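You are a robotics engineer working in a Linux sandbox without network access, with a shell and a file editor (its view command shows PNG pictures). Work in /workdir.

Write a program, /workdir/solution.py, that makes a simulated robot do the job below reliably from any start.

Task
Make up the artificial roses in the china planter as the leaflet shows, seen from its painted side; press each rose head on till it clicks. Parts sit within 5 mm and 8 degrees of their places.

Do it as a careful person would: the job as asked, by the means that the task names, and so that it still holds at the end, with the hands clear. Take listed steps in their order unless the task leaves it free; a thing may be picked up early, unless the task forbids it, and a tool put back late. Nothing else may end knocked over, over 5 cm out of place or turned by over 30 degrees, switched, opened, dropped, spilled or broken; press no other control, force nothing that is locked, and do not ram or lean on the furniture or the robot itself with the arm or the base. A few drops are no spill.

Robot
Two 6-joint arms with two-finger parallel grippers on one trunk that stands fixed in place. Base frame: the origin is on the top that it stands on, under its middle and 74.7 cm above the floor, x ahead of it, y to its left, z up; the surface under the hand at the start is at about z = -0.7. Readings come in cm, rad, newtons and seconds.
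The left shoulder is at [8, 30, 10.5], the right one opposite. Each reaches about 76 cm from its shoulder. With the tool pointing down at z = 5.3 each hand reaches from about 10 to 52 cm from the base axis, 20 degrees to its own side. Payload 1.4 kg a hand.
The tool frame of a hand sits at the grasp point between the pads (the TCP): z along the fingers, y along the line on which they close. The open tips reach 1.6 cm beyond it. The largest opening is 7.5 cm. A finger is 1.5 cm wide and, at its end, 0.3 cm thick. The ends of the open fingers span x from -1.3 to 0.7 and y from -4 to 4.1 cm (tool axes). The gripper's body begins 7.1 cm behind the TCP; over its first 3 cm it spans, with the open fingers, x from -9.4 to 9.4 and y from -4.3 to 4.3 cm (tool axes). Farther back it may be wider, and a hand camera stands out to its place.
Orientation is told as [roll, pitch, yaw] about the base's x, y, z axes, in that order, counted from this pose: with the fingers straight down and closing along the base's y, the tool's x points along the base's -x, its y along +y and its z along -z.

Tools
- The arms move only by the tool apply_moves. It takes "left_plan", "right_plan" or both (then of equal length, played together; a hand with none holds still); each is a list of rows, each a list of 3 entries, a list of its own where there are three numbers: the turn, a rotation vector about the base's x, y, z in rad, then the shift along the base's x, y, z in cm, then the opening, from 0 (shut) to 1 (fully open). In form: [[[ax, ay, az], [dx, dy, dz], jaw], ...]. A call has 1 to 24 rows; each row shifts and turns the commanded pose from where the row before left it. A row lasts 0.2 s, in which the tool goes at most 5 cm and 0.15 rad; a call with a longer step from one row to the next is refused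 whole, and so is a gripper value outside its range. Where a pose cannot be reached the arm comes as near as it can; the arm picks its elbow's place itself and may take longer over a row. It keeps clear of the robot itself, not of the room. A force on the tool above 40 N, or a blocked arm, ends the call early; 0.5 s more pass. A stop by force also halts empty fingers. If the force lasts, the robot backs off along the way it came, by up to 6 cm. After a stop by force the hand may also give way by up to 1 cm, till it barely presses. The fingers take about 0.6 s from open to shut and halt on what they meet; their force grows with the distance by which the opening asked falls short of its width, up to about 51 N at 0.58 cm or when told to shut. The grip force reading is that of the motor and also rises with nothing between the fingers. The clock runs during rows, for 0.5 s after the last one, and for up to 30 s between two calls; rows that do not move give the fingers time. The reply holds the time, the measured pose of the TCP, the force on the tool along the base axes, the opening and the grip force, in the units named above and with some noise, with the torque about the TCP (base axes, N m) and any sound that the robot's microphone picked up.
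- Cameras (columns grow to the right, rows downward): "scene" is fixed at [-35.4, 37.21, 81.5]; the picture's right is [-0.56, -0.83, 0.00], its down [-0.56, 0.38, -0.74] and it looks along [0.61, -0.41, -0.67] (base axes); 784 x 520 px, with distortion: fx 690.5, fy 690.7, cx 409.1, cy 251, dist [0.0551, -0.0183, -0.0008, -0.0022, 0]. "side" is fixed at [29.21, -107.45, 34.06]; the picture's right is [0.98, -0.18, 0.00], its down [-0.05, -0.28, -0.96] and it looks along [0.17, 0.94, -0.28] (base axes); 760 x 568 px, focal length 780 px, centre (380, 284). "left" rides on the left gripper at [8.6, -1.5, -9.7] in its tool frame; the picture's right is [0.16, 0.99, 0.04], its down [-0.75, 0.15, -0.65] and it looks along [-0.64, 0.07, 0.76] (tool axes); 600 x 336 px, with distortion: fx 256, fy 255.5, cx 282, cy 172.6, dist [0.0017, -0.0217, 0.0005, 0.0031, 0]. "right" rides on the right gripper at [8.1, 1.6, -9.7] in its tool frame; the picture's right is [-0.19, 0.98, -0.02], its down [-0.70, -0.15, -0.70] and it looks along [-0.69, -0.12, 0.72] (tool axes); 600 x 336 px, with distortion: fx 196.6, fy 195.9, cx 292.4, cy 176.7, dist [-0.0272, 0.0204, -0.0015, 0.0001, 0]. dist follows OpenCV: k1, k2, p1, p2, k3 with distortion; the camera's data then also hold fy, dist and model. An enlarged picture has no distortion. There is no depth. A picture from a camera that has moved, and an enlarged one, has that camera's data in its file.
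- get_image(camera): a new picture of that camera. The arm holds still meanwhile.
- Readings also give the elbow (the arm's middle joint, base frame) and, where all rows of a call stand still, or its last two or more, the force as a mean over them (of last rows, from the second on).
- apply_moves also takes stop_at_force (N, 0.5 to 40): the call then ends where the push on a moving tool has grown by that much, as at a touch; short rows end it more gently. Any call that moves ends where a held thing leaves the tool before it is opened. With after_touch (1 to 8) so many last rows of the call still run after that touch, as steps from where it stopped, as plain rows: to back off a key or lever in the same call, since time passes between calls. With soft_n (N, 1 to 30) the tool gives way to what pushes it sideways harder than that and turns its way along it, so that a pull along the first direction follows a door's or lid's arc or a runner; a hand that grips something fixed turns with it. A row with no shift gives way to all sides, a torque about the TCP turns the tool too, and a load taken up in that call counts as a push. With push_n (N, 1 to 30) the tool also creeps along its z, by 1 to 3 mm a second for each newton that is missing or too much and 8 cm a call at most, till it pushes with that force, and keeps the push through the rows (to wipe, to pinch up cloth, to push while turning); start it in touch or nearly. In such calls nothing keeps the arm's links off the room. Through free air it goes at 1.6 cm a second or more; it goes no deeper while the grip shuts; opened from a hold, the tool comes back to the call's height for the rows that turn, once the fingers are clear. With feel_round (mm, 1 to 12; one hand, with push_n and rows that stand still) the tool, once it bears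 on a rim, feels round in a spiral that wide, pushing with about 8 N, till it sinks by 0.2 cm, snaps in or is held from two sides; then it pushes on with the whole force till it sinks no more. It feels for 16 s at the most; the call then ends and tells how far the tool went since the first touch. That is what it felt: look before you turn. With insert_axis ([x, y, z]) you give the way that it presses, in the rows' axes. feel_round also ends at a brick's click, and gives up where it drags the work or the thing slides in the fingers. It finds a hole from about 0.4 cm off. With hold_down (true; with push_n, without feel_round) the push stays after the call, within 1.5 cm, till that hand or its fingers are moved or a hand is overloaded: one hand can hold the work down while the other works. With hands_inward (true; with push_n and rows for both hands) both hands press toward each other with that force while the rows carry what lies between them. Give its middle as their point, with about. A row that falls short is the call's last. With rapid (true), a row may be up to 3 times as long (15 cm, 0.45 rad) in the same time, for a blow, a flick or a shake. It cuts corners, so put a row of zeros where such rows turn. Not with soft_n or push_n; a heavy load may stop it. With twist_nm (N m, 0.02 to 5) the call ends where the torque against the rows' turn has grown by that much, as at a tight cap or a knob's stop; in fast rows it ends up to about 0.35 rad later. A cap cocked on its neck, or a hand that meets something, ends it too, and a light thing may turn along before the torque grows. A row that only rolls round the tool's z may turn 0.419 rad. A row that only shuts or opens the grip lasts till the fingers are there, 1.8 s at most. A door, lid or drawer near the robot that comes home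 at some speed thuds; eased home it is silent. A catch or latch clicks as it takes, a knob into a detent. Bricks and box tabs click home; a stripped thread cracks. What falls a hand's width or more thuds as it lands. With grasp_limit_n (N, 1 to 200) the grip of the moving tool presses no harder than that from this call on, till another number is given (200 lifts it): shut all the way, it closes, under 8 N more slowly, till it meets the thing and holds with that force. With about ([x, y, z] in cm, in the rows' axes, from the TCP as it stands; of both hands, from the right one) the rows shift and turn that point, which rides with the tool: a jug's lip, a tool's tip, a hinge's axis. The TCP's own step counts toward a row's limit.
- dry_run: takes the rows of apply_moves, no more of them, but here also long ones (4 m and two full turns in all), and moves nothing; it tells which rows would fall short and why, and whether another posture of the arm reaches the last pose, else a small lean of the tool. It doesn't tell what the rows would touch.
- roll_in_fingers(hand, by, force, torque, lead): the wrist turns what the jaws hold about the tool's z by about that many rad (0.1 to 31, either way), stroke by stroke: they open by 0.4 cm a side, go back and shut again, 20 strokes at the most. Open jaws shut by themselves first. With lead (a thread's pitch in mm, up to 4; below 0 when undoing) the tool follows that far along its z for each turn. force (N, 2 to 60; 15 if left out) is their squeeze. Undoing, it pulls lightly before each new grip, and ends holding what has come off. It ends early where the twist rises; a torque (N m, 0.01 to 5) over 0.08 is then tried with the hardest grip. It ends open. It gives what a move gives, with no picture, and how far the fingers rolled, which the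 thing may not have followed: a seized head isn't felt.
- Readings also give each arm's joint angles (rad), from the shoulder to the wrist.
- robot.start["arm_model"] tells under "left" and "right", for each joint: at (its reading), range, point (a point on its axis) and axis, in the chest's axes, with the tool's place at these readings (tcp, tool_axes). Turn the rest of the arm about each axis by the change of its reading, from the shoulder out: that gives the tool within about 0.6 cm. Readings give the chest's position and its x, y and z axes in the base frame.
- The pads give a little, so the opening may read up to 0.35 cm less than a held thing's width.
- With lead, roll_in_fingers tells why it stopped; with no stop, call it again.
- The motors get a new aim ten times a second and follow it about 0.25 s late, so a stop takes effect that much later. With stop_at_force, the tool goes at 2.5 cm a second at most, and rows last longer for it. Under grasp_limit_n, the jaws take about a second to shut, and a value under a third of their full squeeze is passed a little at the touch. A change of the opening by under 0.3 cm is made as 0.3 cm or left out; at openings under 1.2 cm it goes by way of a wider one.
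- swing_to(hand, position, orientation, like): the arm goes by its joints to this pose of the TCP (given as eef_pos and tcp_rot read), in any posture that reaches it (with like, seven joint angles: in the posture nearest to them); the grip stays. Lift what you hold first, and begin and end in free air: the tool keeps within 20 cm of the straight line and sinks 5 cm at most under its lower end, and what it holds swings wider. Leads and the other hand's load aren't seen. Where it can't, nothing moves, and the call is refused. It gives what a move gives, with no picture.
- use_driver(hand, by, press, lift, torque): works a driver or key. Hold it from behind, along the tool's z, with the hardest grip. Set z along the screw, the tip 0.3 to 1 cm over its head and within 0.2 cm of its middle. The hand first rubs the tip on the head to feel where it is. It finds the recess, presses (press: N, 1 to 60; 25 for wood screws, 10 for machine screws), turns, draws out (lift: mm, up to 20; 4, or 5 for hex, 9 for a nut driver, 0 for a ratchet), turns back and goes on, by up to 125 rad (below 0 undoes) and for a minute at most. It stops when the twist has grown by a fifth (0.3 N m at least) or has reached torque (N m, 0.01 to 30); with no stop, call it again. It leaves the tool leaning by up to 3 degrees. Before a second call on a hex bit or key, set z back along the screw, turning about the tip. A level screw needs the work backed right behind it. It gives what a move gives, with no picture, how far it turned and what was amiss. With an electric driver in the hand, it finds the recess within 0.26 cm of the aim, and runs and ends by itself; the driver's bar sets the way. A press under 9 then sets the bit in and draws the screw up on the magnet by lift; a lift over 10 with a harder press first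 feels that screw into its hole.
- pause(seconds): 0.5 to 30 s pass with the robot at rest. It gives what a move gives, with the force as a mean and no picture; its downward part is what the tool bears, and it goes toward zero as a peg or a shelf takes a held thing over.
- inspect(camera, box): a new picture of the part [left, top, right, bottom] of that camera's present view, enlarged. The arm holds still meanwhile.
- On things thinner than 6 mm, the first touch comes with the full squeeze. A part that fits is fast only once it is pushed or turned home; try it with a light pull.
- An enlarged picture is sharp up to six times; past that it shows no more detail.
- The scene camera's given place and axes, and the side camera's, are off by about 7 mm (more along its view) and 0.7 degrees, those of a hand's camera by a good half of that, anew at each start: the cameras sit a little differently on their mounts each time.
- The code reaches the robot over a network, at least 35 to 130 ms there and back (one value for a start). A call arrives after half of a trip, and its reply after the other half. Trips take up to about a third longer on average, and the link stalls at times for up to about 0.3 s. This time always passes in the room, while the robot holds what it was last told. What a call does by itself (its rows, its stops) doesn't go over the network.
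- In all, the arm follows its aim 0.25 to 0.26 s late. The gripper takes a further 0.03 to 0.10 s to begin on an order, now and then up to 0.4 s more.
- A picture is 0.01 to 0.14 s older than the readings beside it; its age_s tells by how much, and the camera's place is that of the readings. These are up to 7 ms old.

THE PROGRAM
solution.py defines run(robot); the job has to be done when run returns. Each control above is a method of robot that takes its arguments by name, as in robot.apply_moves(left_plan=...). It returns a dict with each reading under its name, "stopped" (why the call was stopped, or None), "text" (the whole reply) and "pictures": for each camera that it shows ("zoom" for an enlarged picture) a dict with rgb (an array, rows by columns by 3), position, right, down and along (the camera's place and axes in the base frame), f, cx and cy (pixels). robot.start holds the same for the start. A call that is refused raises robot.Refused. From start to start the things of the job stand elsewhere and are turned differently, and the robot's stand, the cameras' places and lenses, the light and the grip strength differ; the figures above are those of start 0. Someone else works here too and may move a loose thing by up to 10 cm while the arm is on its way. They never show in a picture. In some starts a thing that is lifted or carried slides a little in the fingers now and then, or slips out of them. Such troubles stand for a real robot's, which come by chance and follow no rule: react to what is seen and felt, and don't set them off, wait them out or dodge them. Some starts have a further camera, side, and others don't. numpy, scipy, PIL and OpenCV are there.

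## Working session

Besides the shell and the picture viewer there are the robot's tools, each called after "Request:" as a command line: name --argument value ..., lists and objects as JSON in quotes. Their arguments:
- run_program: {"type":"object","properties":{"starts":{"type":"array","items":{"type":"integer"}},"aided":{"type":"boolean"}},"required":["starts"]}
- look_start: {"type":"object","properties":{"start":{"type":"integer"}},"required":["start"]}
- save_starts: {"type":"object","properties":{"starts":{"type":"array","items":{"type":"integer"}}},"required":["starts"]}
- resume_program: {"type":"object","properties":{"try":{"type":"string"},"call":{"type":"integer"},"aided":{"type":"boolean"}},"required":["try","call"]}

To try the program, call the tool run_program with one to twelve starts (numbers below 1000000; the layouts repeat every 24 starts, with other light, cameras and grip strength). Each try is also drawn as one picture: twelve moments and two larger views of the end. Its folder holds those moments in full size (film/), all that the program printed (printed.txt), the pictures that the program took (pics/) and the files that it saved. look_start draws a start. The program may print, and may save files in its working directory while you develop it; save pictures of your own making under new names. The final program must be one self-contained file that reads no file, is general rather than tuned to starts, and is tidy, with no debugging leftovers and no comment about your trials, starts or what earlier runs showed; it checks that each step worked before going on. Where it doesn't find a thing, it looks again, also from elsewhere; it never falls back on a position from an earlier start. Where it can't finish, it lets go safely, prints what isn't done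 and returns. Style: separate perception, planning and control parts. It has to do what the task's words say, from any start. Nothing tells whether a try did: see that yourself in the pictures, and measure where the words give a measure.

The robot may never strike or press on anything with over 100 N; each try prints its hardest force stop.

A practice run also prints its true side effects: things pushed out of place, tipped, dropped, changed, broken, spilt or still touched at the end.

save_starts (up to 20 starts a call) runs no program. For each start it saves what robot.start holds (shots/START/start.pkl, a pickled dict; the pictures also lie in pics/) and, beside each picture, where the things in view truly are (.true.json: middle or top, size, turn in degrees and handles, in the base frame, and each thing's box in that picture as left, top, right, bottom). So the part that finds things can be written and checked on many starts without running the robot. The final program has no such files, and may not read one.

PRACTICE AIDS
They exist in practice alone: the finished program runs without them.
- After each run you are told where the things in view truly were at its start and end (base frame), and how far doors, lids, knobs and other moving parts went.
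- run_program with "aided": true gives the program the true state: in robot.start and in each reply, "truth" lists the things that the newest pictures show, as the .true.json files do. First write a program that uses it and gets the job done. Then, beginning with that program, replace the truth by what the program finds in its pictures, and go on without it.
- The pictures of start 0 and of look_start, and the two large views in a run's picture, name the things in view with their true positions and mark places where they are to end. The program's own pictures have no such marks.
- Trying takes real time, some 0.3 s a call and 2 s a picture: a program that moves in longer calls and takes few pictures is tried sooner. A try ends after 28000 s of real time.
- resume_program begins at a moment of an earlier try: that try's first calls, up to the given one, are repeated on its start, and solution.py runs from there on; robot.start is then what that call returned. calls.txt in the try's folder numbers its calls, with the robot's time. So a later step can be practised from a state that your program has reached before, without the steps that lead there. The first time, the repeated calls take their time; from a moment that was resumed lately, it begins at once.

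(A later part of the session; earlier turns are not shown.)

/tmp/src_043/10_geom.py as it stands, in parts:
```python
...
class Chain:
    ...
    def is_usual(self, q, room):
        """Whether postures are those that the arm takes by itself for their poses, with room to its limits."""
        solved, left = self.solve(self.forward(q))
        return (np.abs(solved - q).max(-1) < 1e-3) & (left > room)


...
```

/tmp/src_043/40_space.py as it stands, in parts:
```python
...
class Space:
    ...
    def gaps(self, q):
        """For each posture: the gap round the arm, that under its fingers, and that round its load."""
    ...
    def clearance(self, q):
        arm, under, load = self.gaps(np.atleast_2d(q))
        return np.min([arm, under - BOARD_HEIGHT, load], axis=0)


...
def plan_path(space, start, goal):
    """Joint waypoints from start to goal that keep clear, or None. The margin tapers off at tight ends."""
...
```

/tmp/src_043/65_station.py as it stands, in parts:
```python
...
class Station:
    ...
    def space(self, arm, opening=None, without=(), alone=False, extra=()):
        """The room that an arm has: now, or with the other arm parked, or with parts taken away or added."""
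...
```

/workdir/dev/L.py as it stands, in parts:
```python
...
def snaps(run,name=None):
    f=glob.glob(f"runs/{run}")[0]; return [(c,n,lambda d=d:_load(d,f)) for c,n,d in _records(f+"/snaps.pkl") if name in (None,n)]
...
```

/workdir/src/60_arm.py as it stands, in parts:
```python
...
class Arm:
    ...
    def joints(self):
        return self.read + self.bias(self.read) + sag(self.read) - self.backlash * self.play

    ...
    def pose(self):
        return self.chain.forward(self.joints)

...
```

```bash
cd /workdir && cat src/65_station.py src/70_inspect.py
```

```text
TALLEST_THING = 20.5


class Station:
    """Both arms and what is known of the table: moves safely, and takes pictures."""

    def __init__(self, robot):
        self.link = Link(robot)
        self.arms = self.link.arms = [Arm(self.link, hand) for hand in SIDE]
        self.fixtures = {"leaflet": (pose(position=(80, 0, 0)), (30, 60, 29), 0.0)}
        self.floor, self.parts, self.bare_spots, self.stem_axes = TALLEST_THING, [], [], []
        cells = grid(np.arange(-4.0, 80, 5), np.arange(-72.0, 74, 5), [2.0])
        self.table = cells[np.min([length((cells - arm.chain.foot)[:, :2]) for arm in self.arms], axis=0) < 72]

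    def other(self, arm):
        return self.arms[self.arms[0] is arm]

    @property
    def free_arms(self):
        return [arm for arm in self.arms if not arm.held]

    @property
    def plumb(self):
        """The way that is straight up at the planter, as its bare stems were seen to stand."""
        return unit(np.median(self.stem_axes, axis=0))

    def leans(self, stem):
        """A stem has some play in its hole: at rest it either stands plumb or leans on the hole's edge."""
        return angle_between(stem.axis, self.plumb) > 0.018

    def space(self, arm, opening=None, without=(), alone=False, extra=()):
        """The room that an arm has: now, or with the other arm parked, or with parts taken away or added."""
        solids = [part.solid() for part in (*self.parts, *extra) if part not in (*without, arm.held)]
        other, load = self.other(arm), None
        if arm.held:
            balls = arm.held.balls()
            load = np.c_[apply(arm.grip, balls[:, :3]), balls[:, 3]]
        others = [other.balls(q)[:-FINGER_COUNT] for q in other.reserved] + [other.balls(other.parked if alone else None)]
        return Space(arm, [*self.fixtures.values(), *solids], self.floor, np.vstack(others),
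                     max(arm.width, arm.jaw * FULL_OPENING) if opening is None else opening, load)

    def screens(self):
        """The fingers and fixtures, as wedges that block the sight."""
        return ([wedge for arm in self.arms for wedge in finger_wedges(arm.pose, arm.width)]
                + [solid_wedge(solid) for name, solid in self.fixtures.items() if name != "wall"])

    def wedges(self, without=()):
        return [wedge for part in self.parts if part not in without for wedge in part.wedges()]

    def view(self, arm, points=None, margin=0.0):
        balls = np.vstack([STAND_BALLS] + [each.balls()[:-FINGER_COUNT] for each in self.arms])
        return View(arm.photograph(points, margin), arm.pose @ arm.mount, arm.hand, balls, self.screens())

    def move(self, arm, q):
        if travel(q, arm.joints) > 1.5:
            path = plan_path(self.space(arm), arm.joints, q)
            if path is None:
                raise Trouble(f"no free way for the {arm.hand} arm")
            arm.follow(path, 0.7 if arm.held else 1.0)

    def visit(self, arm, postures):
        """Goes to each of the postures that it can get to."""
        for q in postures:
            try:
                self.move(arm, q)
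            except Dropped:
                raise
            except Trouble as trouble:
                note("skipped", trouble)
                continue
            yield q

    def park(self, arm):
        self.move(arm, arm.parked)

    def rise(self):
        """Lifts both hands straight up over everything, leaning them no more than the reach demands."""
        for arm in self.arms:
            start, path = arm.pose, []
            axis = np.cross(unit(start[:3, 3] - arm.chain.foot), UP)
            leans = rot_exp(np.linspace(0, 1, 21)[:, None] * unit(axis)) @ start[:3, :3]
            for height in np.linspace(start[2, 3] + 1, TALLEST_THING + 5, 8):
                q, room = arm.chain.solve(pose(leans, np.r_[start[:2, 3], height]))
                path.append(q[np.argmax(np.minimum(room, 0.05))])
            arm.follow(path, 0.7, smooth=True)
            arm.jaw = 0.0

    def overview(self, cells, count):
        """Pictures of some cells of the table from high up, in tiles."""
        arms = self.free_arms
        for arm in arms:
            self.park(arm)
            arm.jaw = 0.0
        spaces, views = [self.space(arm, 0.0) for arm in arms], []
        for space in spaces:
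            space.floor = TALLEST_THING
        wedges = [solid_wedge(self.fixtures["leaflet"]), *(solid_wedge(part.solid()) for part in self.parts[:2])]
        for arm, postures in zip(arms, plan_survey(spaces, arms, cells, wedges, count)):
            for _ in self.visit(arm, postures):
                lens = View(arm.lens, arm.pose @ arm.mount, None, arm.balls())
                shown = cells[lens.shows(cells, 0, wedges)]
                tiles = (lens.project(shown) > lens.size / 2) @ [1, 2]
                views += [self.view(arm, shown[tiles == tile], 3.0) for tile in range(4) if (tiles == tile).sum() > 3]
            self.park(arm)
        return views

    def look_at(self, points, margin, elevation, beside=(), without=()):
        """Takes the free arm that is better placed for it to where it sees the points. Gives its view, or None."""
        sight = points, self.screens(), self.wedges(without), beside, elevation
        plans = [(*plan_watch(self.space(arm, 0.0), arm, *sight), arm) for arm in self.free_arms]
        for _, q, arm in sorted(plans, key=lambda plan: -plan[0]):
            if q is not None:
                if self.space(arm).clearance(arm.joints)[0] > 1.0:
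                    arm.jaw = 0.0
                for _ in self.visit(arm, [q]):
                    return self.view(arm, points, margin)
        return None


class LeafletReader:
    """Finds the leaflet, and calibrates both arms on views of it."""

    def __init__(self, station):
        self.station, self.size = station, 1.0
        self.sightings, self.postures, self.whites = [], [], {hand: [] for hand in SIDE}
        self.sheet = self.find()
        station.fixtures.update(leaflet=leaflet_solid(self.sheet, 1.0, 5.0), wall=wall_solid(self.sheet, []))
        self.model = sheet_layout(4)
        self.reference = self.face()
        self.model = flatten(blur(self.reference, 1.3), np.linalg.inv(sheet_raster(SHEET_DETAIL)), 4)

    def find(self):
        """The sheet's rough pose."""
        planes = [sheet_pose(np.array([x, y, 13.0]), facing)
                  for x, y, facing in grid(np.arange(54, 92, 3.5), [-18, 0, 18], np.arange(-0.8, 0.81, 0.16))]
        for out, turn in ((16, 0.3), (20, 0.0), (24, 0.6)):
            found = []
            for arm in self.station.arms:
                side = SIDE[arm.hand]
                self.station.move(arm, arm.chain.solve(pose(tool_rotation(-side * turn, 0.8), (40, side * out, 28)))[0])
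                view = self.station.view(arm)
                score, homography = search_sheet(view, planes, 14.0)
                if score > 0.25:
                    sheet = sheet_from_homography(view, homography)
                    view = self.station.view(arm, apply(sheet, SHEET_POINTS), 5.0)
                    found.append((*align_sheet(view, sheet_to_picture(view, sheet), sheet_layout(4)), view))
            score, homography, view = max(found, key=lambda item: item[0], default=(0, None, None))
            if score > 0.55:
                return sheet_from_homography(view, homography)
        raise Trouble("the leaflet was not found")

    def face(self):
        """A flattened grey picture of the whole sheet, taken from in front of it."""
        for border in (2.5, 1.5, 0.5, 0.0, -1.0):
            corners = apply(self.sheet, grid(*np.linspace(-border, SHEET + border, 3).T, [0]))
            view = self.station.look_at(corners, 2.0, (0.3, 0.8), [corners[1]])
            score, homography = self.match(view) if view else (0.0, None)
            note("face", border, score)
            if score > 0.6:
                self.sheet = sheet_from_homography(view, homography)
                return flatten(view.rgb, sheet_to_picture(view, self.sheet), SHEET_DETAIL).mean(2)
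        raise Trouble("the leaflet could not be seen as a whole")

    @property
    def scaled(self):
        return self.sheet @ np.diag([self.size, self.size, 1, 1])

    @property
    def floor(self):
        """The table's height, as the leaflet's stand tells it."""
        return apply(self.scaled, (SHEET[0] / 2, SHEET[1], 0))[2] - 0.7

    def match(self, view):
        _, homography = search_sheet(view, [self.scaled @ pose(position=UP * depth) for depth in (-6, -3, 0, 3, 6)], 8.0)
        return (0.0, None) if homography is None else align_sheet(view, homography, self.model)

    def sight(self, arm):
        view = self.station.view(arm, apply(self.scaled, SHEET_POINTS), 3.0)
        _, homography = self.match(view)
        pairs = None if homography is None else match_sheet(view, homography, self.reference)
        if pairs is not None:
            self.sightings.append((view, *pairs))
            self.postures.append((arm.hand, arm.read + sag(arm.read), arm.play))
            self.whites[arm.hand].append(paper_white(flatten(view.rgb, cv2.findHomography(*pairs)[0], 4)))

    def calibrate(self, count):
        """Takes about count more views with each hand, and fits the arms to all views so far."""
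        station = self.station
        for arm in station.arms:
            wanted = len(self.whites[arm.hand]) + count
            for _ in range(3):
                missing = wanted - len(self.whites[arm.hand])
                if missing >= 2:
                    for _ in station.visit(arm, plan_calibration(station.space(arm), arm, self.sheet, missing)):
                        self.sight(arm)
            station.park(arm)
        if min(map(len, self.whites.values())) < 4:
            raise Trouble("the leaflet could not be seen well enough")
        mounts = {arm.hand: arm.given_mount for arm in station.arms}
        fitted, self.sheet, self.size = calibrate(self.postures, true_sheet_poses(self.sightings), mounts, self.sheet)
        for arm in station.arms:
            arm.adopt(fitted[arm.hand])
        station.fixtures.update(leaflet=leaflet_solid(self.sheet, self.size, 0.8),
                                wall=wall_solid(self.sheet, station.parts))

    def colours(self):
        """The roses' colours from left to right, once two close looks at the leaflet agree on them."""
        eyes, readings = [], []
        for _ in range(6):
            view = self.station.look_at(apply(self.scaled, SHEET_ROSES), 4.0, (0.3, 1.0), eyes[-1:])
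            if view:
                flat = flatten(blur(view.rgb, 1.0), sheet_to_picture(view, self.scaled), SHEET_DETAIL)
                colours = read_colours(flat, np.median(self.whites[view.hand], axis=0))
                if colours and colours in readings:
                    return colours
                eyes.append(view.eye), readings.append(colours)
        raise Trouble("the colours on the leaflet could not be read")


class Inspector:
    """Finds the parts with the hands' cameras, and keeps their poses up to date."""

    SURE = 0.5          # share of a part that has to show its colour for a fit to count
    DOUBTS = {"planter": doubt(0.8, 0.6, 0.0, 0.06, 0.02), "block": doubt(0.8, 0.6, 0.02, 0.06, 0.02),
              "stem": doubt(0.5, 0.6, 0.04, 0.05), "leaf": doubt(0.7, 0.6, 0.06, 0.1), "rose": doubt(0.7, 0.6, 0.06, 0.1)}
    HELD_DOUBTS = {"block": doubt(0.4, 0.4, 0.04, 0.02), "stem": doubt(0.25, 0.35, 0.06),
                   "leaf": doubt(0.3, 0.3, 0.1, 0.08), "rose": doubt(0.35, 0.35, 0.1)}
    BASE_DOUBTS = {"planter": doubt(0.4, 0.3, 0.0, 0.015), "block": doubt(0.3, 0.3, 0.004, 0.012),
                   "stem": doubt(0.45, 0.3, 0.02)}
    JOINT_ELEVATIONS = {"block": (0.25, 0.8), "stem": (0.4, 0.85), "leaf": (0.0, 0.5), "rose": (-0.05, 0.35)}

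    def __init__(self, station, leaflet):
        self.station = station
        views = station.overview(station.table, 14)
        self.palette = Palette({hand: np.median(whites, axis=0) for hand, whites in leaflet.whites.items()}, views)
        for more in (8, 8, 0):
            survey = Survey(views, self.palette, station.table)
            parts, unsure = survey.find_kit(leaflet.floor)
            if not (unsure and more):
                break
            views += station.overview(station.table, more)
        station.parts, station.floor = parts, parts[0].foot[2]
        station.table = station.table[within(survey.region, station.table, -3.0)]
        station.fixtures.update(rack=rack_solid(rack_round(parts[2:7], station.floor), parts[0].scale),
                                wall=wall_solid(leaflet.sheet, parts))

    def take_stock(self):
        """Looks closely at every part; the planter and the block give the kit's size and the table's height."""
        station = self.station
        planter, block = station.parts[:2]
        for part in (block, planter, block):
            self.locate(part)
        for _ in range(3):
            if self.painted_side(planter) > 0:
                planter.pose = planter.pose @ pose(rot_z(math.pi))
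            if not self.track(planter, []):
                break
        station.floor, scale = np.mean([(part.foot[2], part.scale) for part in (planter, block)], axis=0)
        for part in station.parts:
            part.scale = scale
        station.parts[2:7] = self.racked_stems(station.parts[2:7])
        for part in [part for part in station.parts[2:] if not self.examine(part)]:
            self.locate(part)

    def racked_stems(self, stems):
        """The stems in the rack, told apart in views from beside it."""
        station, scale, views = self.station, stems[0].scale, []
        rack = rack_round(stems, station.floor)
        tips = apply(rack, scale * grid(RACK_HOLES, [0], [7.0, 20.0]))
        for low, high in ((0.05, 0.45), (0.3, 0.8), (0.1, 0.6), (0.3, 1.0)):
            beside = [apply(rack, 99 * ALONG)] + [view.eye for view in views[-1:]]
            views += filter(None, [station.look_at(tips, 2.0, (low, high), beside, stems)])
            if len(views) > 1:
                clear, found = Survey(views, self.palette, tips).stems_in(rack, scale)
                if clear > 0.35:
                    station.fixtures["rack"] = rack_solid(rack_round(found, station.floor), scale)
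                    return found
        return stems

    def painted_side(self, planter):
        """The sign of the planter's y on its painted side."""
        station, eyes = self.station, []
        near = -np.sign(planter.pose[:3, 1] @ planter.foot)
        for side in (near, -near) * 3:
            face = planter.at(grid(np.linspace(-5, 5, 60), [side * (PLANTER[1] / 2 + 0.05)], np.linspace(1.6, 4.0, 12)))
            view = station.look_at(face[::53], 1.5, (0.15, 0.95), [planter.at(ALONG * 99), *eyes[-1:]])
            if view:
                shown, middle = view.shows(face, 2, station.wedges()), face.mean(0)
                detail = view.pixels_per_cm(middle) * side * unit(view.eye - middle) @ planter.pose[:3, 1]
                if shown.mean() > 0.4 and detail > 6:
                    paint = sample(np.float32(self.palette.mask(view, "paint")), view.project(face[shown])[None]).mean()
                    note("paint", side, near, paint, detail)
                    if not 0.01 < paint < 0.04:
                        return side if paint > 0.02 else -side
                eyes.append(view.eye)
        raise Trouble("the planter's painted side could not be told")

    def fit(self, part, views, spread, guesses=None):
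        """Fits a part to views. If they do not bear it out, it is left as it was."""
        before = part.pose, part.scale
        if place_part(part, views, self.palette, self.station.wedges([part]), spread, guesses) > self.SURE:
            return True
        part.pose, part.scale = before
        return False

    def examine(self, part):
        """Looks at a part from two sides; tells whether it is about where it was believed to be."""
        station, views = self.station, []
        lying = is_lying(part, station.floor)
        for elevation in ((0.6, 1.25), (0.15, 0.7)) if lying else ((0.1, 0.8), (0.1, 0.6)):
            sight = [view.eye for view in views], [part]
            view = (station.look_at(part.extent(), 3.0, elevation, *sight)
                    or station.look_at(part.extent(), 3.0, (-0.4, 1.5), *sight))
            views += [view] if view else []
        return self.fit(part, views, self.DOUBTS[part.kind], resting_poses(part, station.floor))

    def search(self, part, radius):
        """Looks over the table within a radius of a lost part, and puts it where it most likely is."""
        station = self.station
        cells = station.table[length((station.table - part.middle)[:, :2]) < radius]
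        if len(cells) < 8:
            return
        survey = Survey(station.overview(cells, min(5 + len(cells) // 25, 14)), self.palette, cells)
        survey.hide([other for other in station.parts if other is not part])
        spread = self.DOUBTS[part.kind]
        found = [survey.find(part.name, station.floor, part.scale, spread, rest) for rest in REST_POSES[part.kind][:3]]
        part.pose = max(found, key=lambda item: item[0])[1].pose

    def locate(self, part):
        """Makes sure of a part's pose, and searches for it if it has gone."""
        for radius in (0, 18, 200, 200):
            if radius:
                self.search(part, radius)
            if self.examine(part):
                return
        raise Trouble(f"the {part.name} was not found")

    def retrace(self, step):
        """Finds a part that was let go or lost; if that was over its base, it has most likely sunk to its seat."""
        part, before = step.part, step.part.pose
        if step.offset < 3:
            part.pose = step.seat
            if self.examine(part):
                return
            part.pose = before
        self.locate(part)

    def track(self, planter, mounted):
        """Tells whether the planter has moved; if so, the parts mounted in it go with it."""
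        before, corners = planter.pose, planter.extent()
        self.locate(planter)
        if planter.pose[:3, 0] @ before[:3, 0] < 0:
            planter.pose = planter.pose @ pose(rot_z(math.pi))
        if length(planter.extent() - corners).max() < 0.8:
            planter.pose = before
            return False
        for part in mounted:
            part.pose = planter.pose @ inverse(before) @ part.pose
        return True

    def confirm(self, arm, part):
        """Checks that a part still lies before the hand, and corrects its place across the fingers."""
        station, before, middle = self.station, part.pose, part.middle
        view = station.view(arm, part.extent(), 2.5)
        if view.shows(np.vstack([part.extent(), middle]), 0, station.wedges([part])).mean() < 0.3:
            return
        spread = doubt(0.6, 0.2, 0.01, 0.05)
        if not self.fit(part, [view], spread, slid_poses(part)) or length(part.middle - middle) > 1.0:
            raise Trouble(f"the {part.name} is not where it was")
        closing = arm.pose[:3, 1]
        note("  confirm", (part.middle - middle) @ arm.pose[:3, :3])
        part.pose = shifted(before, closing * (closing @ (part.middle - middle)))

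    def watch(self, arm, step):
        """Finds a held part and its base in the same pictures, with the other hand brought up to look on."""
        station, part, base = self.station, step.part, step.base
        points, before = self.joint_points(step), (part.pose, base.pose)
        views = [station.view(arm, points, 1.5)]
        eyes = [view.eye for view in views if view.shows(points).mean() > 0.4]
        for widen in (1, 1, 2, 3):
            view = station.look_at(points, 1.5, self.JOINT_ELEVATIONS[part.kind], eyes, [part, base])
            view = view or station.look_at(points, 1.5, (-0.1, 1.1), eyes, [part, base])
            if view:
                views.append(view), eyes.append(view.eye)
            if len(eyes) > 1:
                part.pose, base.pose = before
                eyes = self.fit_joint(arm, step, views, widen)
                if self.crossing(eyes, step.mouth) > 0.35:
                    return arm.hold(part)
        part.pose, base.pose = before
        raise Trouble(f"the {part.name} could not be seen over the {base.name}")

    def measure(self, arm, step):
        """Looks again at a held part and its base. Tells whether both were seen."""
        station, points, before = self.station, self.joint_points(step), (step.part.pose, step.base.pose)
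        views = [station.view(each, points, 1.0) for each in station.arms]
        eyes = self.fit_joint(arm, step, views, 0)
        if self.crossing(eyes, step.mouth) < 0.35 and step.sunk < 0:
            view = station.look_at(points, 1.0, self.JOINT_ELEVATIONS[step.part.kind], eyes, [step.part, step.base])
            if view:
                step.part.pose, step.base.pose = before
                eyes = self.fit_joint(arm, step, views + [view], 0)
        if not eyes:
            step.part.pose, step.base.pose = before
        arm.hold(step.part)
        return bool(eyes)

    @staticmethod
    def joint_points(step):
        if step.part.kind == "block":
            return np.vstack([step.part.extent(), step.base.extent()])
        low = 0.1 if step.part.kind == "stem" else -1.5 - max(step.sunk, 0)
        return np.vstack([step.mouth + ring(0.7, z, 4)[1:] for z in np.linspace(low, max(1 - step.sunk, low + 2), 3)])

    @staticmethod
    def crossing(eyes, point):
        """The sine of the widest angle, seen from above, at which two eyes' lines of sight cross at a point."""
        bearings = np.array([bearing(eye - point) for eye in eyes])
        return np.abs(np.sin(bearings[:, None] - bearings)).max(initial=0.0)

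    def fit_joint(self, arm, step, views, widen):
        """Fits a held part and its base, after a search if widen > 0. Gives the eyes of the views that show both."""
        part, base, wedges = step.part, step.base, self.station.wedges
        spreads = [self.HELD_DOUBTS[part.kind], self.BASE_DOUBTS[base.kind]]
        if widen:
            for thing, spread, pivot in zip((part, base), spreads, (arm.pose[:3, 3], step.mouth)):
                seen = patches(thing, views, self.palette, wedges([thing]), widen, 8 if part.kind == "block" else 14)
                guesses = slid_poses(thing) if part.kind == "block" else [thing.pose]
                search_guesses(thing, [patch for patch in seen if patch], guesses, widen * spread, widen * spread, pivot)
        spreads = [np.minimum(spread, doubt(0.2, 0.2, 0.05, 0.05)) for spread in spreads]
        seen = [patches(thing, views, self.palette, wedges([thing]), 0.3, 16 if part.kind == "block" else 35)
                for thing in (part, base)]
        drifts = [0.04 if view.hand == arm.hand else 0.35 for view in views]
        support = fit_edges([part, base], seen, spreads, drifts, step.mouth)
        note("  joint", widen, support.ravel(), [round(float(colour_share(s)), 2) for s in seen], "rel", part.foot - step.mouth, "tilt", part.axis[:2], base.axis[:2], "twist", step.twist, "slip", apply(inverse(arm.pose), part.foot) - arm.grip[:3, 3], "cross", self.crossing([v.eye for v in views], step.mouth))
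        return [view.eye for view, share in zip(views, support.min(0)) if share > 0.3]

    def check(self, step):
        """Finds a part that was let go at its seat, first from where the hands are."""
        part = step.part
        views = [self.station.view(arm, part.extent(), 1.5) for arm in self.station.arms]
        if not (self.fit(part, views, self.DOUBTS[part.kind] * [1, 1, 1, 0.5, 0.5, 0.5, 0.01]) and step.seated):
            self.retrace(step)
        if part.kind == "stem" and step.seated:
            self.station.stem_axes.append(part.axis)
        note("check", part.name, "offset", step.offset, "high", step.depth - step.sunk, "twist", step.twist, step.seated)

    def is_askew(self, step):
        """Looks slantwise into the finished row from two sides, to see if a leaf has turned or its stem leans."""
        station, leaf, stem, views = self.station, step.part, step.base, []
        points = np.vstack([np.linspace(stem.at((BLOCK[2] + 0.5) * UP), stem.top - 1.5 * UP, 8), leaf.extent()])
        beside = [step.planter.at(99 * ALONG), step.planter.at(99 * ACROSS)]
        for elevation in ((0.05, 0.45), (0.05, 0.45), (0.0, 0.8)):
            view = station.look_at(points, 1.5, elevation, beside, [stem, leaf]) if len(views) < 2 else None
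            if view:
                views, beside[1] = views + [view], view.eye
        stem.pose = turned(stem.pose, rot_between(stem.axis, station.plumb), step.pivot)
        self.fit(stem, views, doubt(0.25, 0.0, 0.022))
        leaf.pose = step.seat
        if not self.fit(leaf, views, doubt(0.1, 0.25, 0.04, 0.15), resting_poses(leaf, station.floor)):
            self.examine(leaf)
        note("askew", step.base.name, step.along, "twist", step.twist, "lean", np.round(1000 * (step.base.axis - self.station.plumb)[:2]), self.crossing([v.eye for v in views], stem.top))
        return abs(step.twist) > 0.1 or station.leans(stem)
```

View /workdir/runs/054_start189/film.png

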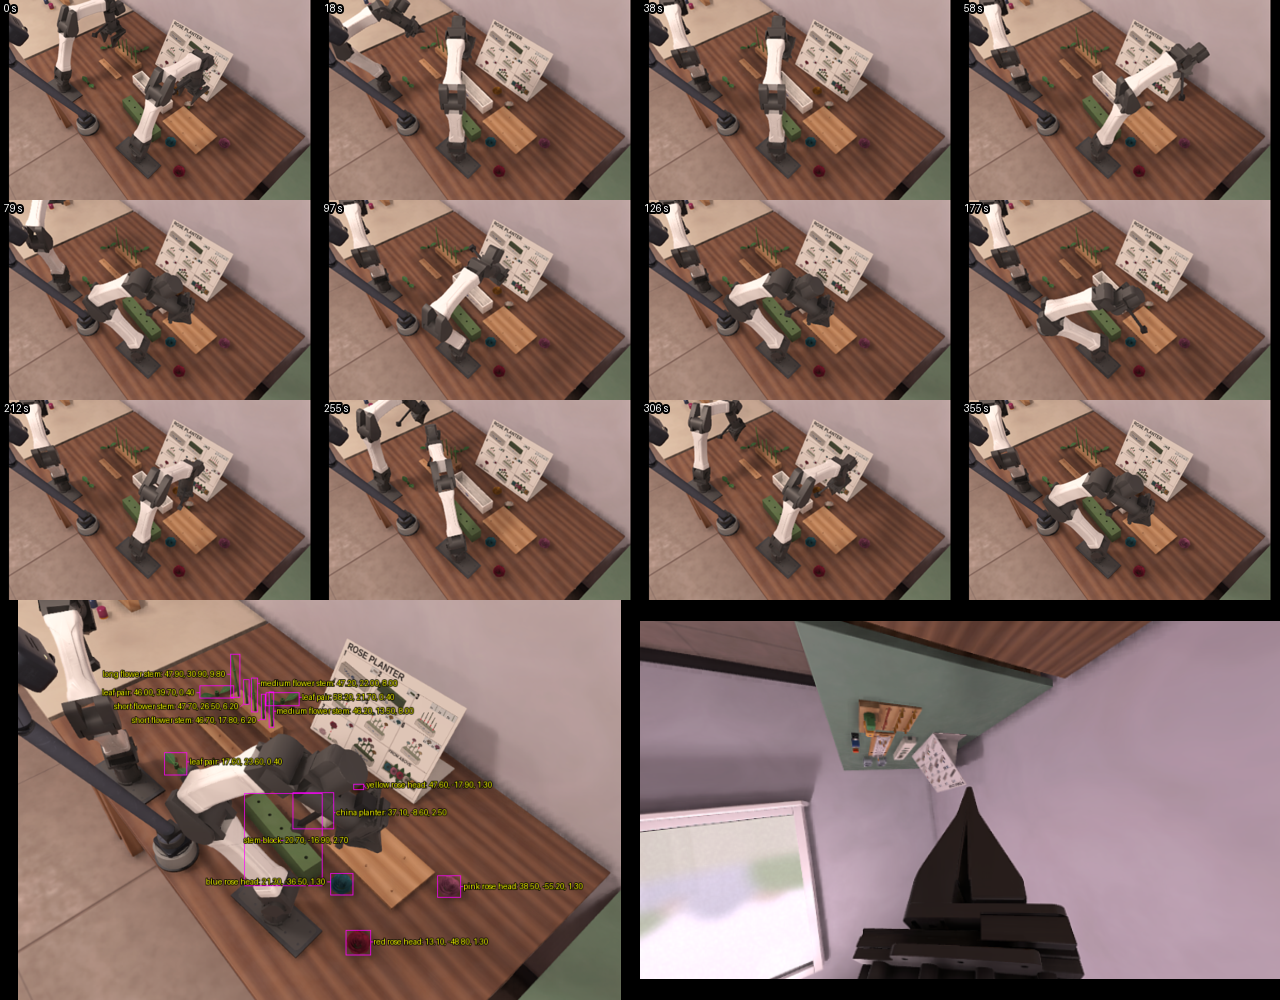

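```bash
cd /workdir && cat dev/L.py; sed -n 140,215p src/40_space.py; cat > /tmp/d.py <<'E'
exec(open('dev/L.py').read())
for c,n,a in snaps('054_start189',['finish']):
    job=a[0]; st=job.station
    for arm in st.arms:
        sp=st.space(arm); print(arm.hand, arm.joints, arm.pose[:3,3], [g.round(1) for g in sp.gaps(np.array([arm.joints,arm.parked]))], arm.chain.is_usual(arm.joints[None],-0.05))
    arm=st.arms[0]; sp=st.space(arm)
    q=np.linspace(arm.joints,arm.parked,30); print(sp.clearance(q).round(1)); print(arm.chain.is_usual(q,-0.05)*1)
    for k in range(3): print(plan_path(sp,arm.joints,arm.parked))
E
python3 /tmp/d.py
```

```text
import sys,pickle,json,glob,os,time
sys.path.insert(0,'/workdir/dev'); os.chdir('/workdir')
from mont import mont
for _f in sorted(glob.glob('/workdir/src/*.py'))+['dev/hook.py']: exec(compile(open(_f).read(),_f,'exec'))
def note(*a): print(*[round(float(v),2) if isinstance(v,(float,np.floating)) else v for v in a])
def snaps(run,name=None):
    f=glob.glob(f"runs/{run}")[0]; return [(c,n,lambda d=d:_load(d,f)) for c,n,d in _records(f+"/snaps.pkl") if name in (None,n)]
def unpack(d):
    v=View.__new__(View); v.maps={}; v.__dict__.update(d); v.rgb=cv2.imdecode(d['rgb'],1); return v
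def loadlog(run):
    D=pickle.load(open(f'runs/{run}/log.pkl','rb')); D['views']=[unpack(d) for d in D['views']]
    D['close']=[(t,[unpack(d) for d in V]) for t,V in D.get('close',[])]
    S,size=D['sheet']; Lv=pose(rot_between(S[:3,2],sheet_pose(np.zeros(3),bearing(S[:3,2]))[:3,2])); D['sheet']=Lv@S,size
    for v in D['views']+[v for t,V in D['close'] for v in V]:
        v.camera=Lv@v.camera; v.balls=np.c_[apply(Lv,v.balls[:,:3]),v.balls[:,3]]; v.wedges=[np.c_[apply(Lv,w[:,:3]),w[:,3]] for w in v.wedges]
    return D
def save(ims,cols,f='/tmp/m.png'): cv2.imwrite(f,mont([np.ascontiguousarray(i[...,::-1]) for i in ims],cols))
def truth(s):
    th={}
    for f in glob.glob(f'shots/{s}/pics/*.true.json'):
        for t in json.load(open(f))['things']: th[(t['name'],tuple(t['centre']))]=t
    return list(th.values())
def draw(v,parts,col=(255,0,255),im=None):
    im=v.rgb.copy() if im is None else im
    for p in parts:
        P=p.at(p.shape.edges(apply(inverse(p.pose),v.eye)/p.scale)[0]); P=P[v.shows(P,0,p.wedges())]
        for u in v.project(P): cv2.circle(im,tuple(int(k) for k in np.round(u*8)),7,col,-1,cv2.LINE_AA,3)
        if p.kind=='rose': cv2.polylines(im,[cv2.convexHull(v.project(p.at(revolved(*PETALS))).astype(np.int32))],True,col,1)
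    return im
    for posture in q:
        links = arm.chain.links(posture)
        camera = links[-1] @ arm.mount
        R, lever = camera[:3, :3], points.mean(0) - camera[:3, 3]
        mount = np.block([[np.cross(R.T, lever).T * 0.007, R * 0.4], [R * 0.007, np.zeros((3, 3))]])
        effect = np.c_[jacobian(links, points.mean(0)) * 0.03, mount, np.diag([1, 1, 1, 0.02, 0.02, 0.02])]
        effects.append(effect / np.repeat([0.08, 0.002], 3)[:, None])
    effects, known, chosen = np.array(effects), np.eye(18), []
    for _ in range(min(count, len(q))):
        gain = np.linalg.slogdet(np.eye(6) + effects @ np.linalg.inv(known) @ effects.transpose(0, 2, 1))[1]
        gain[chosen] = -1
        chosen.append(int(gain.argmax()))
        known = known + effects[chosen[-1]].T @ effects[chosen[-1]]
    return tour(arm.joints, q[chosen])


def tour(start, postures):
    left, order = list(postures), [start]
    while left:
        order.append(left.pop(int(np.argmin(travel(np.array(left), order[-1])))))
    return order[1:]


def plan_survey(spaces, arms, cells, wedges, count):
    """High postures for both arms from which every cell is seen well, from several sides."""
    options = []
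    for arm, space in zip(arms, spaces):
        q = RANDOM.uniform([-1.9, -1.0, 0.6, 0.2, -0.7, -1.9], [1.9, 0.7, 2.0, 1.45, 0.7, 1.9], (900, 6))
        tools = arm.chain.forward(q)
        cameras = tools @ arm.mount
        good = ((cameras[:, 2, 2] < -0.3) & (cameras[:, 2, 3] < space.floor + 26) & (np.abs(tools[:, :2, 3]) < 58).all(1)
                & arm.chain.is_usual(q, 0.08))
        good[good] = space.clearance(q[good]) > TRAVEL_MARGIN
        for posture, tool, camera in zip(q[good], tools[good], cameras[good]):
            palm = np.c_[apply(tool, PALM_BALLS[:, :3]), PALM_BALLS[:, 3]]
            view = View(arm.lens, camera, None, np.vstack([STAND_BALLS, palm]), finger_wedges(tool, space.opening))
            rays = cells - view.eye
            worth = view.shows(cells, 10, wedges) * np.clip(1.7 - length(rays) / 55, 0, 1) * -unit(rays)[:, 2]
            options.append((arm, posture, worth, unit(rays)))
    covered, chosen = np.zeros(len(cells)), []
    novelty = np.array([worth for _, _, worth, _ in options])
    for _ in range(count):
        best = int((np.exp(-covered) - np.exp(-covered - novelty)).sum(1).argmax())
        covered, chosen = covered + novelty[best], chosen + [options[best]]
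        for row, (_, _, _, rays) in zip(novelty, options):
            row *= np.where(options[best][2] > 0.2, np.clip(length(rays - options[best][3]) / 0.4, 0.2, 1), 1)
    return [tour(arm.joints, [posture for owner, posture, _, _ in chosen if owner is arm]) for arm in arms]


def plan_watch(space, arm, points, screens, things, beside, elevation):
    """A posture from which the arm's camera sees the points, from another side than the eyes beside do.

    elevation is the range of angles at which it may look down. Screens and things must not stand in
    front of the points, and things had better not stand behind them. Gives the posture's merit too.
    """
    middle, count = points.mean(0), 12000
    up, away = RANDOM.uniform(*elevation, count), RANDOM.uniform(11 + length(points - middle).max(), 65, count)
    rays = heading(RANDOM.uniform(-math.pi, math.pi, count)) * np.cos(up)[:, None] + np.sin(up)[:, None] * UP
    eyes, merit = middle + rays * away[:, None], -np.maximum(away - 22, 0) / 50
    if len(beside):
        apart = np.min([np.abs(np.sin(bearing(rays) - bearing(eye - middle))) for eye in beside], axis=0)
        merit += 2.0 * np.sqrt(np.minimum(apart, 0.9))
    kept, q = postures_facing(arm, eyes, points, space.opening)
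    merit = merit[kept] - travel(q, arm.joints) / 400
    order = np.argsort(-merit)[:500]
    order = order[space.clearance(q[order]) > TRAVEL_MARGIN] if len(order) else order
    if not len(order):
        return -np.inf, None
    eyes = np.repeat(eyes[kept[order]], len(points), axis=0)
    lines = np.tile(points, (len(order), 1)) - eyes
    thing = first_hit(eyes, unit(lines), None, things)
    screen = first_hit(eyes, unit(lines), np.vstack([space.others[:-FINGER_COUNT], STAND_BALLS]), screens)
    hidden = (np.minimum(thing, screen) < length(lines) - 0.3).reshape(len(order), -1).mean(1)
    merit = merit[order] - 2.5 * hidden - np.isfinite(thing).reshape(len(order), -1).mean(1)
    best = np.argmax(merit - 99 * (hidden > 0.7))
    return (merit[best], q[order[best]]) if hidden[best] <= 0.7 else (-np.inf, None)
```

```bash
cd /workdir && cat src/34_survey.py src/30_colour.py
```

```text
# ---- Finding the parts on the table ----

MAP_STEP = 0.3


def within(region, points, margin=0.0):
    """Whether points lie, seen from above, inside the hull of a region's points."""
    sides = ConvexHull(region[:, :2]).equations
    return (points[..., :2] @ sides[:, :2].T + sides[:, 2]).max(-1) < -margin


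def footprint_template(pieces):
    """Weights that add up a map over the footprint of some convex pieces, less a ring round them."""
    half = int((max(length(corners[:, :2]).max() for corners in pieces) + 3) / MAP_STEP)
    inside = np.zeros((2 * half + 1,) * 2, np.uint8)
    for corners in pieces:
        cv2.fillConvexPoly(inside, cv2.convexHull(np.int32(np.rint(corners[:, 1::-1] / MAP_STEP + half))), 1)
    away = ndimage.distance_transform_edt(1 - inside) * MAP_STEP
    around = (away > 0.7) & (away < 2.2)
    return np.float32(inside / inside.sum() - around / around.sum())


class Survey:
    """Views of the table from several sides, and where they agree on a colour."""

    def __init__(self, views, palette, region):
        self.views, self.palette, self.masks, self.wedges = views, palette, {}, []
        self.ranges = [view.free_range(view.balls, view.wedges) for view in views]
        axes = [np.arange(values.min() - 6, values.max() + 6, MAP_STEP) for values in region.T[:2]]
        self.cells, self.region = grid(*axes, [0]).reshape(len(axes[0]), -1, 3), region

    def keep_to_table(self, floor):
        """Narrows the region to the table that the robot stands on."""
        wood = ndimage.binary_opening(self.evidence("table", self.cells + floor * UP) > 0.3, iterations=3)
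        labels = ndimage.label(wood)[0]
        self.region = self.cells[labels == np.bincount(labels[wood], minlength=1).argmax()][::7]

    def hide(self, parts, wholly=False):
        """Leaves known parts out of account, with what lies behind them and, if wholly, in front of them."""
        wedges = [solid_wedge(part.solid(), max(part.solid()[2] + 0.1, 0.5)) for part in parts]
        for view, free in zip(self.views, self.ranges):
            reach = view.free_range(None, wedges)
            free[:] = np.where(wholly & (reach < 999), 0, np.minimum(free, reach))
        self.wedges += wedges

    def votes(self, colour, points, slack=1):
        """For a 2-D array of points: how many views see the colour within slack pixels, and how many could."""
        if colour not in self.masks:
            self.masks = {colour: [np.uint8(255 * self.palette.mask(view, colour)) for view in self.views]}
        votes, voters = np.zeros((2,) + points.shape[:2], np.float32)
        for view, free, mask in zip(self.views, self.ranges, self.masks[colour]):
            pixels = view.project(points)
            shown = view.frames(pixels, 1) & (sample(free, pixels // RANGE_STEP) > length(points - view.eye))
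            votes, voters = votes + shown * sample(cv2.dilate(mask, np.ones((slack, slack))), pixels), voters + shown
        return votes / 255, voters

    def evidence(self, colour, points, slack=1):
        votes, voters = self.votes(colour, points, slack)
        return np.maximum(votes - 0.6, 0) / np.maximum(voters - 0.4, 1.2)

    def places(self, evidence, pieces, turns, floor, count):
        """The poses on the table at which a footprint fits a map best, with their scores."""
        turns = [rot_z(yaw) for yaw in np.linspace(0, math.pi, turns, endpoint=False)]
        scores = np.array([cv2.filter2D(evidence, -1, footprint_template([corners @ R.T for corners in pieces]))
                           for R in turns])
        best, found = np.where(within(self.region, self.cells), scores.max(0), -1), []
        for _ in range(count):
            i, j = np.unravel_index(best.argmax(), best.shape)
            found.append((best[i, j], pose(turns[scores[:, i, j].argmax()], self.cells[i, j] + floor * UP)))
            best[length(self.cells - self.cells[i, j]) < 3.5] = -1
        return found

    def best_views(self, part):
        worth = [view.shows(part.extent(), 0, self.wedges).mean() ** 2 * view.pixels_per_cm(part.middle)
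                 for view in self.views]
        return [self.views[k] for k in np.argsort(worth)[:-7:-1] if worth[k] > 0]

    def find(self, name, floor, scale, spread, rest=np.eye(3)):
        """The likeliest part of that name on the table, and how well the views bear it out."""
        shape = SHAPES[name]
        pieces = [corners @ rest.T for _, corners in shape.pieces]
        low, high = np.sort(shape.corners @ rest[2])[[0, -1]]
        thin = name in STEM_HEIGHT
        evidence = self.evidence(shape.pieces[-1][0], self.cells + UP * (floor + 0.75 * (high - low)), 5 if thin else 1)
        places = self.places(evidence ** 2, pieces, 1 if "rose" in name else 45, floor - low, 3)
        found = []
        for worth, place in places:
            part = Part(name, place @ pose(rest), scale)
            if worth > 0.6 * places[0][0] or not found:
                seen = [patch for patch in patches(part, self.best_views(part), self.palette, self.wedges, 2, 9) if patch]
                found.append((worth + 0.5 * search_pose(part, seen, spread), part))
        note(name, [round(float(w), 2) for w, _ in places], [round(float(w), 2) for w, _ in found])
        return max(found, key=lambda item: item[0])

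    def find_rack(self, floor, scale):
        """The pose of the rack, by the row of stems in it, and how well the views bear it out."""
        evidence = np.prod([self.evidence("green", self.cells + UP * (floor + z), 5) for z in (5.5, 8.5)], axis=0)
        return self.places(evidence, [ring(0.45, 0, 8, scale * x) for x in RACK_HOLES], 72, floor, 1)[0]

    def stems_in(self, rack, scale):
        """The five stems in a rack, told apart by their heights, and how clearly the worst one's tip shows."""
        heights = np.array([STEM_HEIGHT[name] for name in STEM_ROW])[:, None] + np.linspace(-3, 3, 12)
        stems, tips = [Part("short stem", rack @ pose(position=(scale * x, 0, RACK_FLOOR)), scale) for x in RACK_HOLES], []
        for stem in stems:
            seen = patches(stem, self.best_views(stem), self.palette, [solid_wedge(rack_solid(rack, scale))], 1, 12)
            search_pose(stem, [patch for patch in seen if patch], doubt(0.35, 0.01, 0.04))
            green = self.evidence("green", stem.at(heights.reshape(-1, 1) * UP).reshape(5, -1, 3), 9)
            tips.append(green[:, :5].mean(1) - green[:, 7:].mean(1))
        order = linear_sum_assignment(tips, maximize=True)
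        note("stems", np.array(tips)[:, :3].round(1).ravel(), order[1])
        return np.array(tips)[order].min(), [Part(STEM_ROW[j], stems[k].pose, scale) for k, j in zip(*order)]

    def find_small(self, names, floor, scale):
        """Leaves or roses, each with how well the views bear it out."""
        found = []
        for name in names:
            found.append(self.find(name, floor, scale, doubt(0.6, 0.5, 0.02, 0.06)))
            self.hide([found[-1][1]])
        return found

    def tell_apart(self, red, pink):
        """Gives the red rose the place of the redder of the two, and teaches the palette the difference."""
        hearts = np.array([rose.at(ring(0.7, 2.4, 24)) for rose in (red, pink)])
        votes, voters = Survey(self.views, self.palette, self.region).votes("redness", hearts)
        redness = votes.sum(1) / (voters.sum(1) + 1e-6)
        note("redness", redness)
        self.palette.blush = redness.mean()
        if redness[0] < redness[1]:
            red.pose, pink.pose = pink.pose, red.pose

    def find_kit(self, floor):
        """Every part of the kit, the planter and the block first, and the names of those not seen clearly."""
        self.keep_to_table(floor)
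        self.palette.blush = None
        found = [self.find(name, floor, 1.0, doubt(1.0, 0.6, 0.0, 0.05, 0.04)) for name in ("planter", "block")]
        large = [part for _, part in found]
        for part in large:
            fit_edges([part], [patches(part, self.best_views(part), self.palette, [], 0.5, 16)],
                      [doubt(0.4, 0.4, 0.0, 0.02, 0.02)])
        floor, scale = np.mean([(part.foot[2], part.scale) for part in large], axis=0)
        self.hide(large)
        roses = self.find_small([colour + " rose" for colour in ROSE_COLOURS], floor, scale)
        self.tell_apart(roses[0][1], roses[1][1])
        self.hide(large[1:], wholly=True)
        worth, rack = self.find_rack(floor, scale)
        stems = self.stems_in(rack, scale)[1]
        self.hide(stems)
        found += [(2.5 * worth, stem) for stem in stems] + self.find_small(["leaf"] * 3, floor, scale) + roses
        return [part for _, part in found], [part.name for worth, part in found if worth < 0.6]


def rack_solid(rack, scale):
    return shifted(rack, UP * scale * RACK[2] / 2), scale * RACK / 2, 0.0


def rack_round(stems, floor):
    """The pose of the rack in which the stems stand."""
    feet = np.array([stem.at(UP * RACK[2] / 2) for stem in stems])
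    return pose(rot_z(bearing(np.linalg.svd(feet - feet.mean(0))[2][0])), np.r_[feet.mean(0)[:2], floor])


# ---- Colours ----

def ramp(value, low, high):
    return np.clip((value - low) / (high - low), 0, 1)


def tones(rgb, white):
    """Log ratios of red and of blue to green, and log brightness, all against the white of paper."""
    level = np.log(rgb.astype(np.float32) / np.float32(white) + 0.02)
    return np.stack([level[..., 0] - level[..., 1], level[..., 2] - level[..., 1], level.max(-1)], -1)


def paper_white(flat):
    return np.median(flat.reshape(-1, 3), axis=0)


PRINTED_TONES = np.array([[0.78, 0.1], [0.44, 0.15], [0.25, -0.6], [-0.44, 0.17], [0.03, -0.06]])


def read_colours(flat, white):
    """The roses' colours from left to right in a flattened picture of the leaflet, or None."""
    tone, readings = blur(tones(flat, white), 0.3 * SHEET_DETAIL), []
    for dx, dy, stretch in grid(np.linspace(-1, 1, 11), np.linspace(-0.8, 0.8, 9), [-0.05, 0, 0.05]):
        places = (SHEET_ROSES + stretch * (SHEET_ROSES - SHEET_ROSES[2]))[:, :2] + [dx, dy]
        costs = cdist(sample(tone, places[None] * SHEET_DETAIL)[0, :, :2], PRINTED_TONES)
        pairs = linear_sum_assignment(costs ** 2)
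        readings.append((costs[pairs].mean(), [ROSE_COLOURS[k] for k in pairs[1]]))
    misfit, colours = min(readings)
    note("colours", misfit, colours)
    return colours if misfit < 0.3 else None


class Palette:
    """Tells the kit's colours from those of this table in this light."""

    BINS = np.array([60, 80, 28])

    def __init__(self, whites, views):
        self.whites, seen = whites, []
        self.blush = None           # the redness between that of the pink rose and that of the red one
        cells = grid(np.arange(8, 58, 0.7), np.arange(-62, 42, 0.7), [0.5])
        for view in views:
            pixels = view.project(cells[view.shows(cells)])
            if len(pixels):
                seen.append(tones(sample(view.rgb, pixels[None])[0], whites[view.hand]))
        seen = np.vstack(seen)
        self.table = np.median(seen[seen[:, 0] > 0.1, :2], axis=0)
        share = np.bincount(self.bins(seen), minlength=self.BINS.prod()).reshape(self.BINS) / len(seen)
        self.rare = np.float32(1 / (1 + (ndimage.gaussian_filter(share, 0.6) / 1.5e-4) ** 2)).ravel()

    def bins(self, tone):
        index = np.clip((tone + [1.0, 3.0, 3.5]) / [0.05, 0.05, 0.15], 0, self.BINS - 1).astype(int)
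        return index @ [self.BINS[1] * self.BINS[2], self.BINS[2], 1]

    def mask(self, view, colour):
        """How surely each pixel has the colour, from 0 to 1. Red and pink count as one till both are found."""
        tone = tones(blur(view.rgb, 0.7), self.whites[view.hand])
        red, blue, light = np.moveaxis(tone, -1, 0)
        if colour == "green":
            return ramp(-red, 0.02, 0.13) * ramp(-blue, 0.03, 0.17)
        if colour == "blue":
            return ramp(-red, 0.15, 0.35) * ramp(blue, -0.1, 0.1)
        if colour == "paint":
            return ramp(blue - red, 0.2, 0.5)
        redness = ramp(red - blue, 0.0, 3.0)
        if colour == "redness":
            return redness
        if colour == "yellow":
            hue = ramp(-blue, 0.5, 0.75) * ramp(red, 0.0, 0.12) * ramp(-blue - 1.2 * red, 0.0, 0.2)
            return hue * self.rare[self.bins(tone)]
        if colour in ("red", "pink"):
            hue = ramp(red, 0.25, 0.42) * ramp(blue + red, 0.1, 0.35) * self.rare[self.bins(tone)]
            beyond = 0.0 if self.blush is None else (redness - self.blush) * (1 if colour == "red" else -1)
            return hue * ramp(beyond, -0.07, 0.0)
        if colour == "table":
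            return ramp(-length(tone[..., :2] - self.table), -0.3, -0.15)
        warmth = np.float32(tone[..., :2] @ self.table / (self.table @ self.table))
        pale = ramp(-np.hypot(red - 0.04, blue + 0.05), -0.27, -0.17) * ramp(-warmth, -0.68, -0.45)
        return pale * (ramp(light, -2.1, -1.6) if colour == "white" else ramp(light, -1.3, -0.8))
```

```bash
cd /workdir && cat > /tmp/d.py <<'E'
exec(open('dev/L.py').read())
for c,n,a in snaps('054_start189','finish'):
    job=a()[0]; st=job.station
    for arm in st.arms:
        sp=st.space(arm); print(arm.hand, arm.joints, arm.pose[:3,3], [g.round(1) for g in sp.gaps(np.array([arm.joints,arm.parked]))], arm.chain.is_usual(arm.joints[None],-0.05))
    arm=st.arms[0]; sp=st.space(arm)
    q=np.linspace(arm.joints,arm.parked,30); print(sp.clearance(q).round(1)); print(arm.chain.is_usual(q,-0.05)*1)
    for k in range(3): print(plan_path(sp,arm.joints,arm.parked))
    print(st.table.min(0), st.table.max(0), st.fixtures['wall'], [ (p.name,p.foot) for p in st.parts[-1:]])
E
python3 /tmp/d.py; grep -n "def is_usual" -A10 src/10_geom.py; grep -n "def wall_solid" -A12 src/*.py
```

```text
left [-2.34  0.01  2.09  1.09 -0.63 -1.56] [-7.95  7.54  6.17] [array([4. , 9.3]), array([ 4.7, 33.6]), array([inf, inf])] [ True]
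right [-0.37  0.19  1.85  1.03  0.31  1.12] [ 34.16 -43.04   7.24] [array([9.9, 9.2]), array([ 5.7, 33.7]), array([inf, inf])] [ True]
[ 3.2  1.2 -1.7 -2.2 -2.4 -5.1 -4.6 -1.6  1.4  2.1  3.8  6.   8.4 10.8 13.2 14.4 13.9 13.5 13.  12.6 12.1 11.7 11.3 10.9 10.5 10.2  9.9  9.7  9.5  9.3]
[1 1 1 1 1 1 1 1 1 1 1 1 1 1 1 1 1 1 1 1 1 1 1 1 1 1 1 1 1 1]
None
[array([-2.47, -0.49,  1.63,  1.45, -0.62, -1.59]), array([ 1.  , -0.55,  1.45,  1.35,  0.  ,  0.  ])]
[array([-2.24, -0.63,  1.92,  1.1 , -0.47, -1.67]), array([-1.49, -0.6 ,  1.92,  1.45, -0.21, -1.03]), array([ 1.  , -0.55,  1.45,  1.35,  0.  ,  0.  ])]
[ -4. -72.   2.] [76. 68.  2.] (array([[ 1.  ,  0.04,  0.  , 95.24],
       [-0.04,  1.  ,  0.  , -3.76],
       [ 0.  ,  0.  ,  1.  , -0.  ],
       [ 0.  ,  0.  ,  0.  ,  1.  ]]), (20, 200, 200), 0.0) [('white rose', array([-4.42, 13.58,  0.34]))]
161:    def is_usual(self, q, room):
162-        """Whether postures are those that the arm takes by itself for their poses, with room to its limits."""
163-        solved, left = self.solve(self.forward(q))
164-        return (np.abs(solved - q).max(-1) < 1e-3) & (left > room)
165-
166-
167-MOTORS = {hand: Chain(pose(position=(6.0, 30.0 * side, 10.5))) for hand, side in SIDE.items()}
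168-JOINT_AXIS = (2, 1, 1, 1, 0, 2)
169-LINK_MASSES = ((1, (0, 0, 13), 1.3), (2, (-1, 0, 13), 1.0), (3, (0, 0, 4), 0.45),
170-               (4, (0, 0, 3), 0.4), (5, (1, 0, 9), 0.6))          # link, centre, kg
171-JOINT_FLEX = np.array([0, 0.75, 1.0, 4.2, 8.5, 0]) / 1000         # rad per N m
src/25_leaflet.py:199:def wall_solid(sheet, parts):
src/25_leaflet.py-200-    """What lies behind the leaflet and behind every part is no room for the arms."""
src/25_leaflet.py-201-    back = unit(sheet[:3, 2] * [1, 1, 0])
src/25_leaflet.py-202-    depth = max([sheet[:3, 3] @ back + 6] + [(part.extent() @ back).max() + 5 for part in parts])
src/25_leaflet.py-203-    return pose(rot_z(bearing(back)), back * (depth + 20)), (20, 200, 200), 0.0
```

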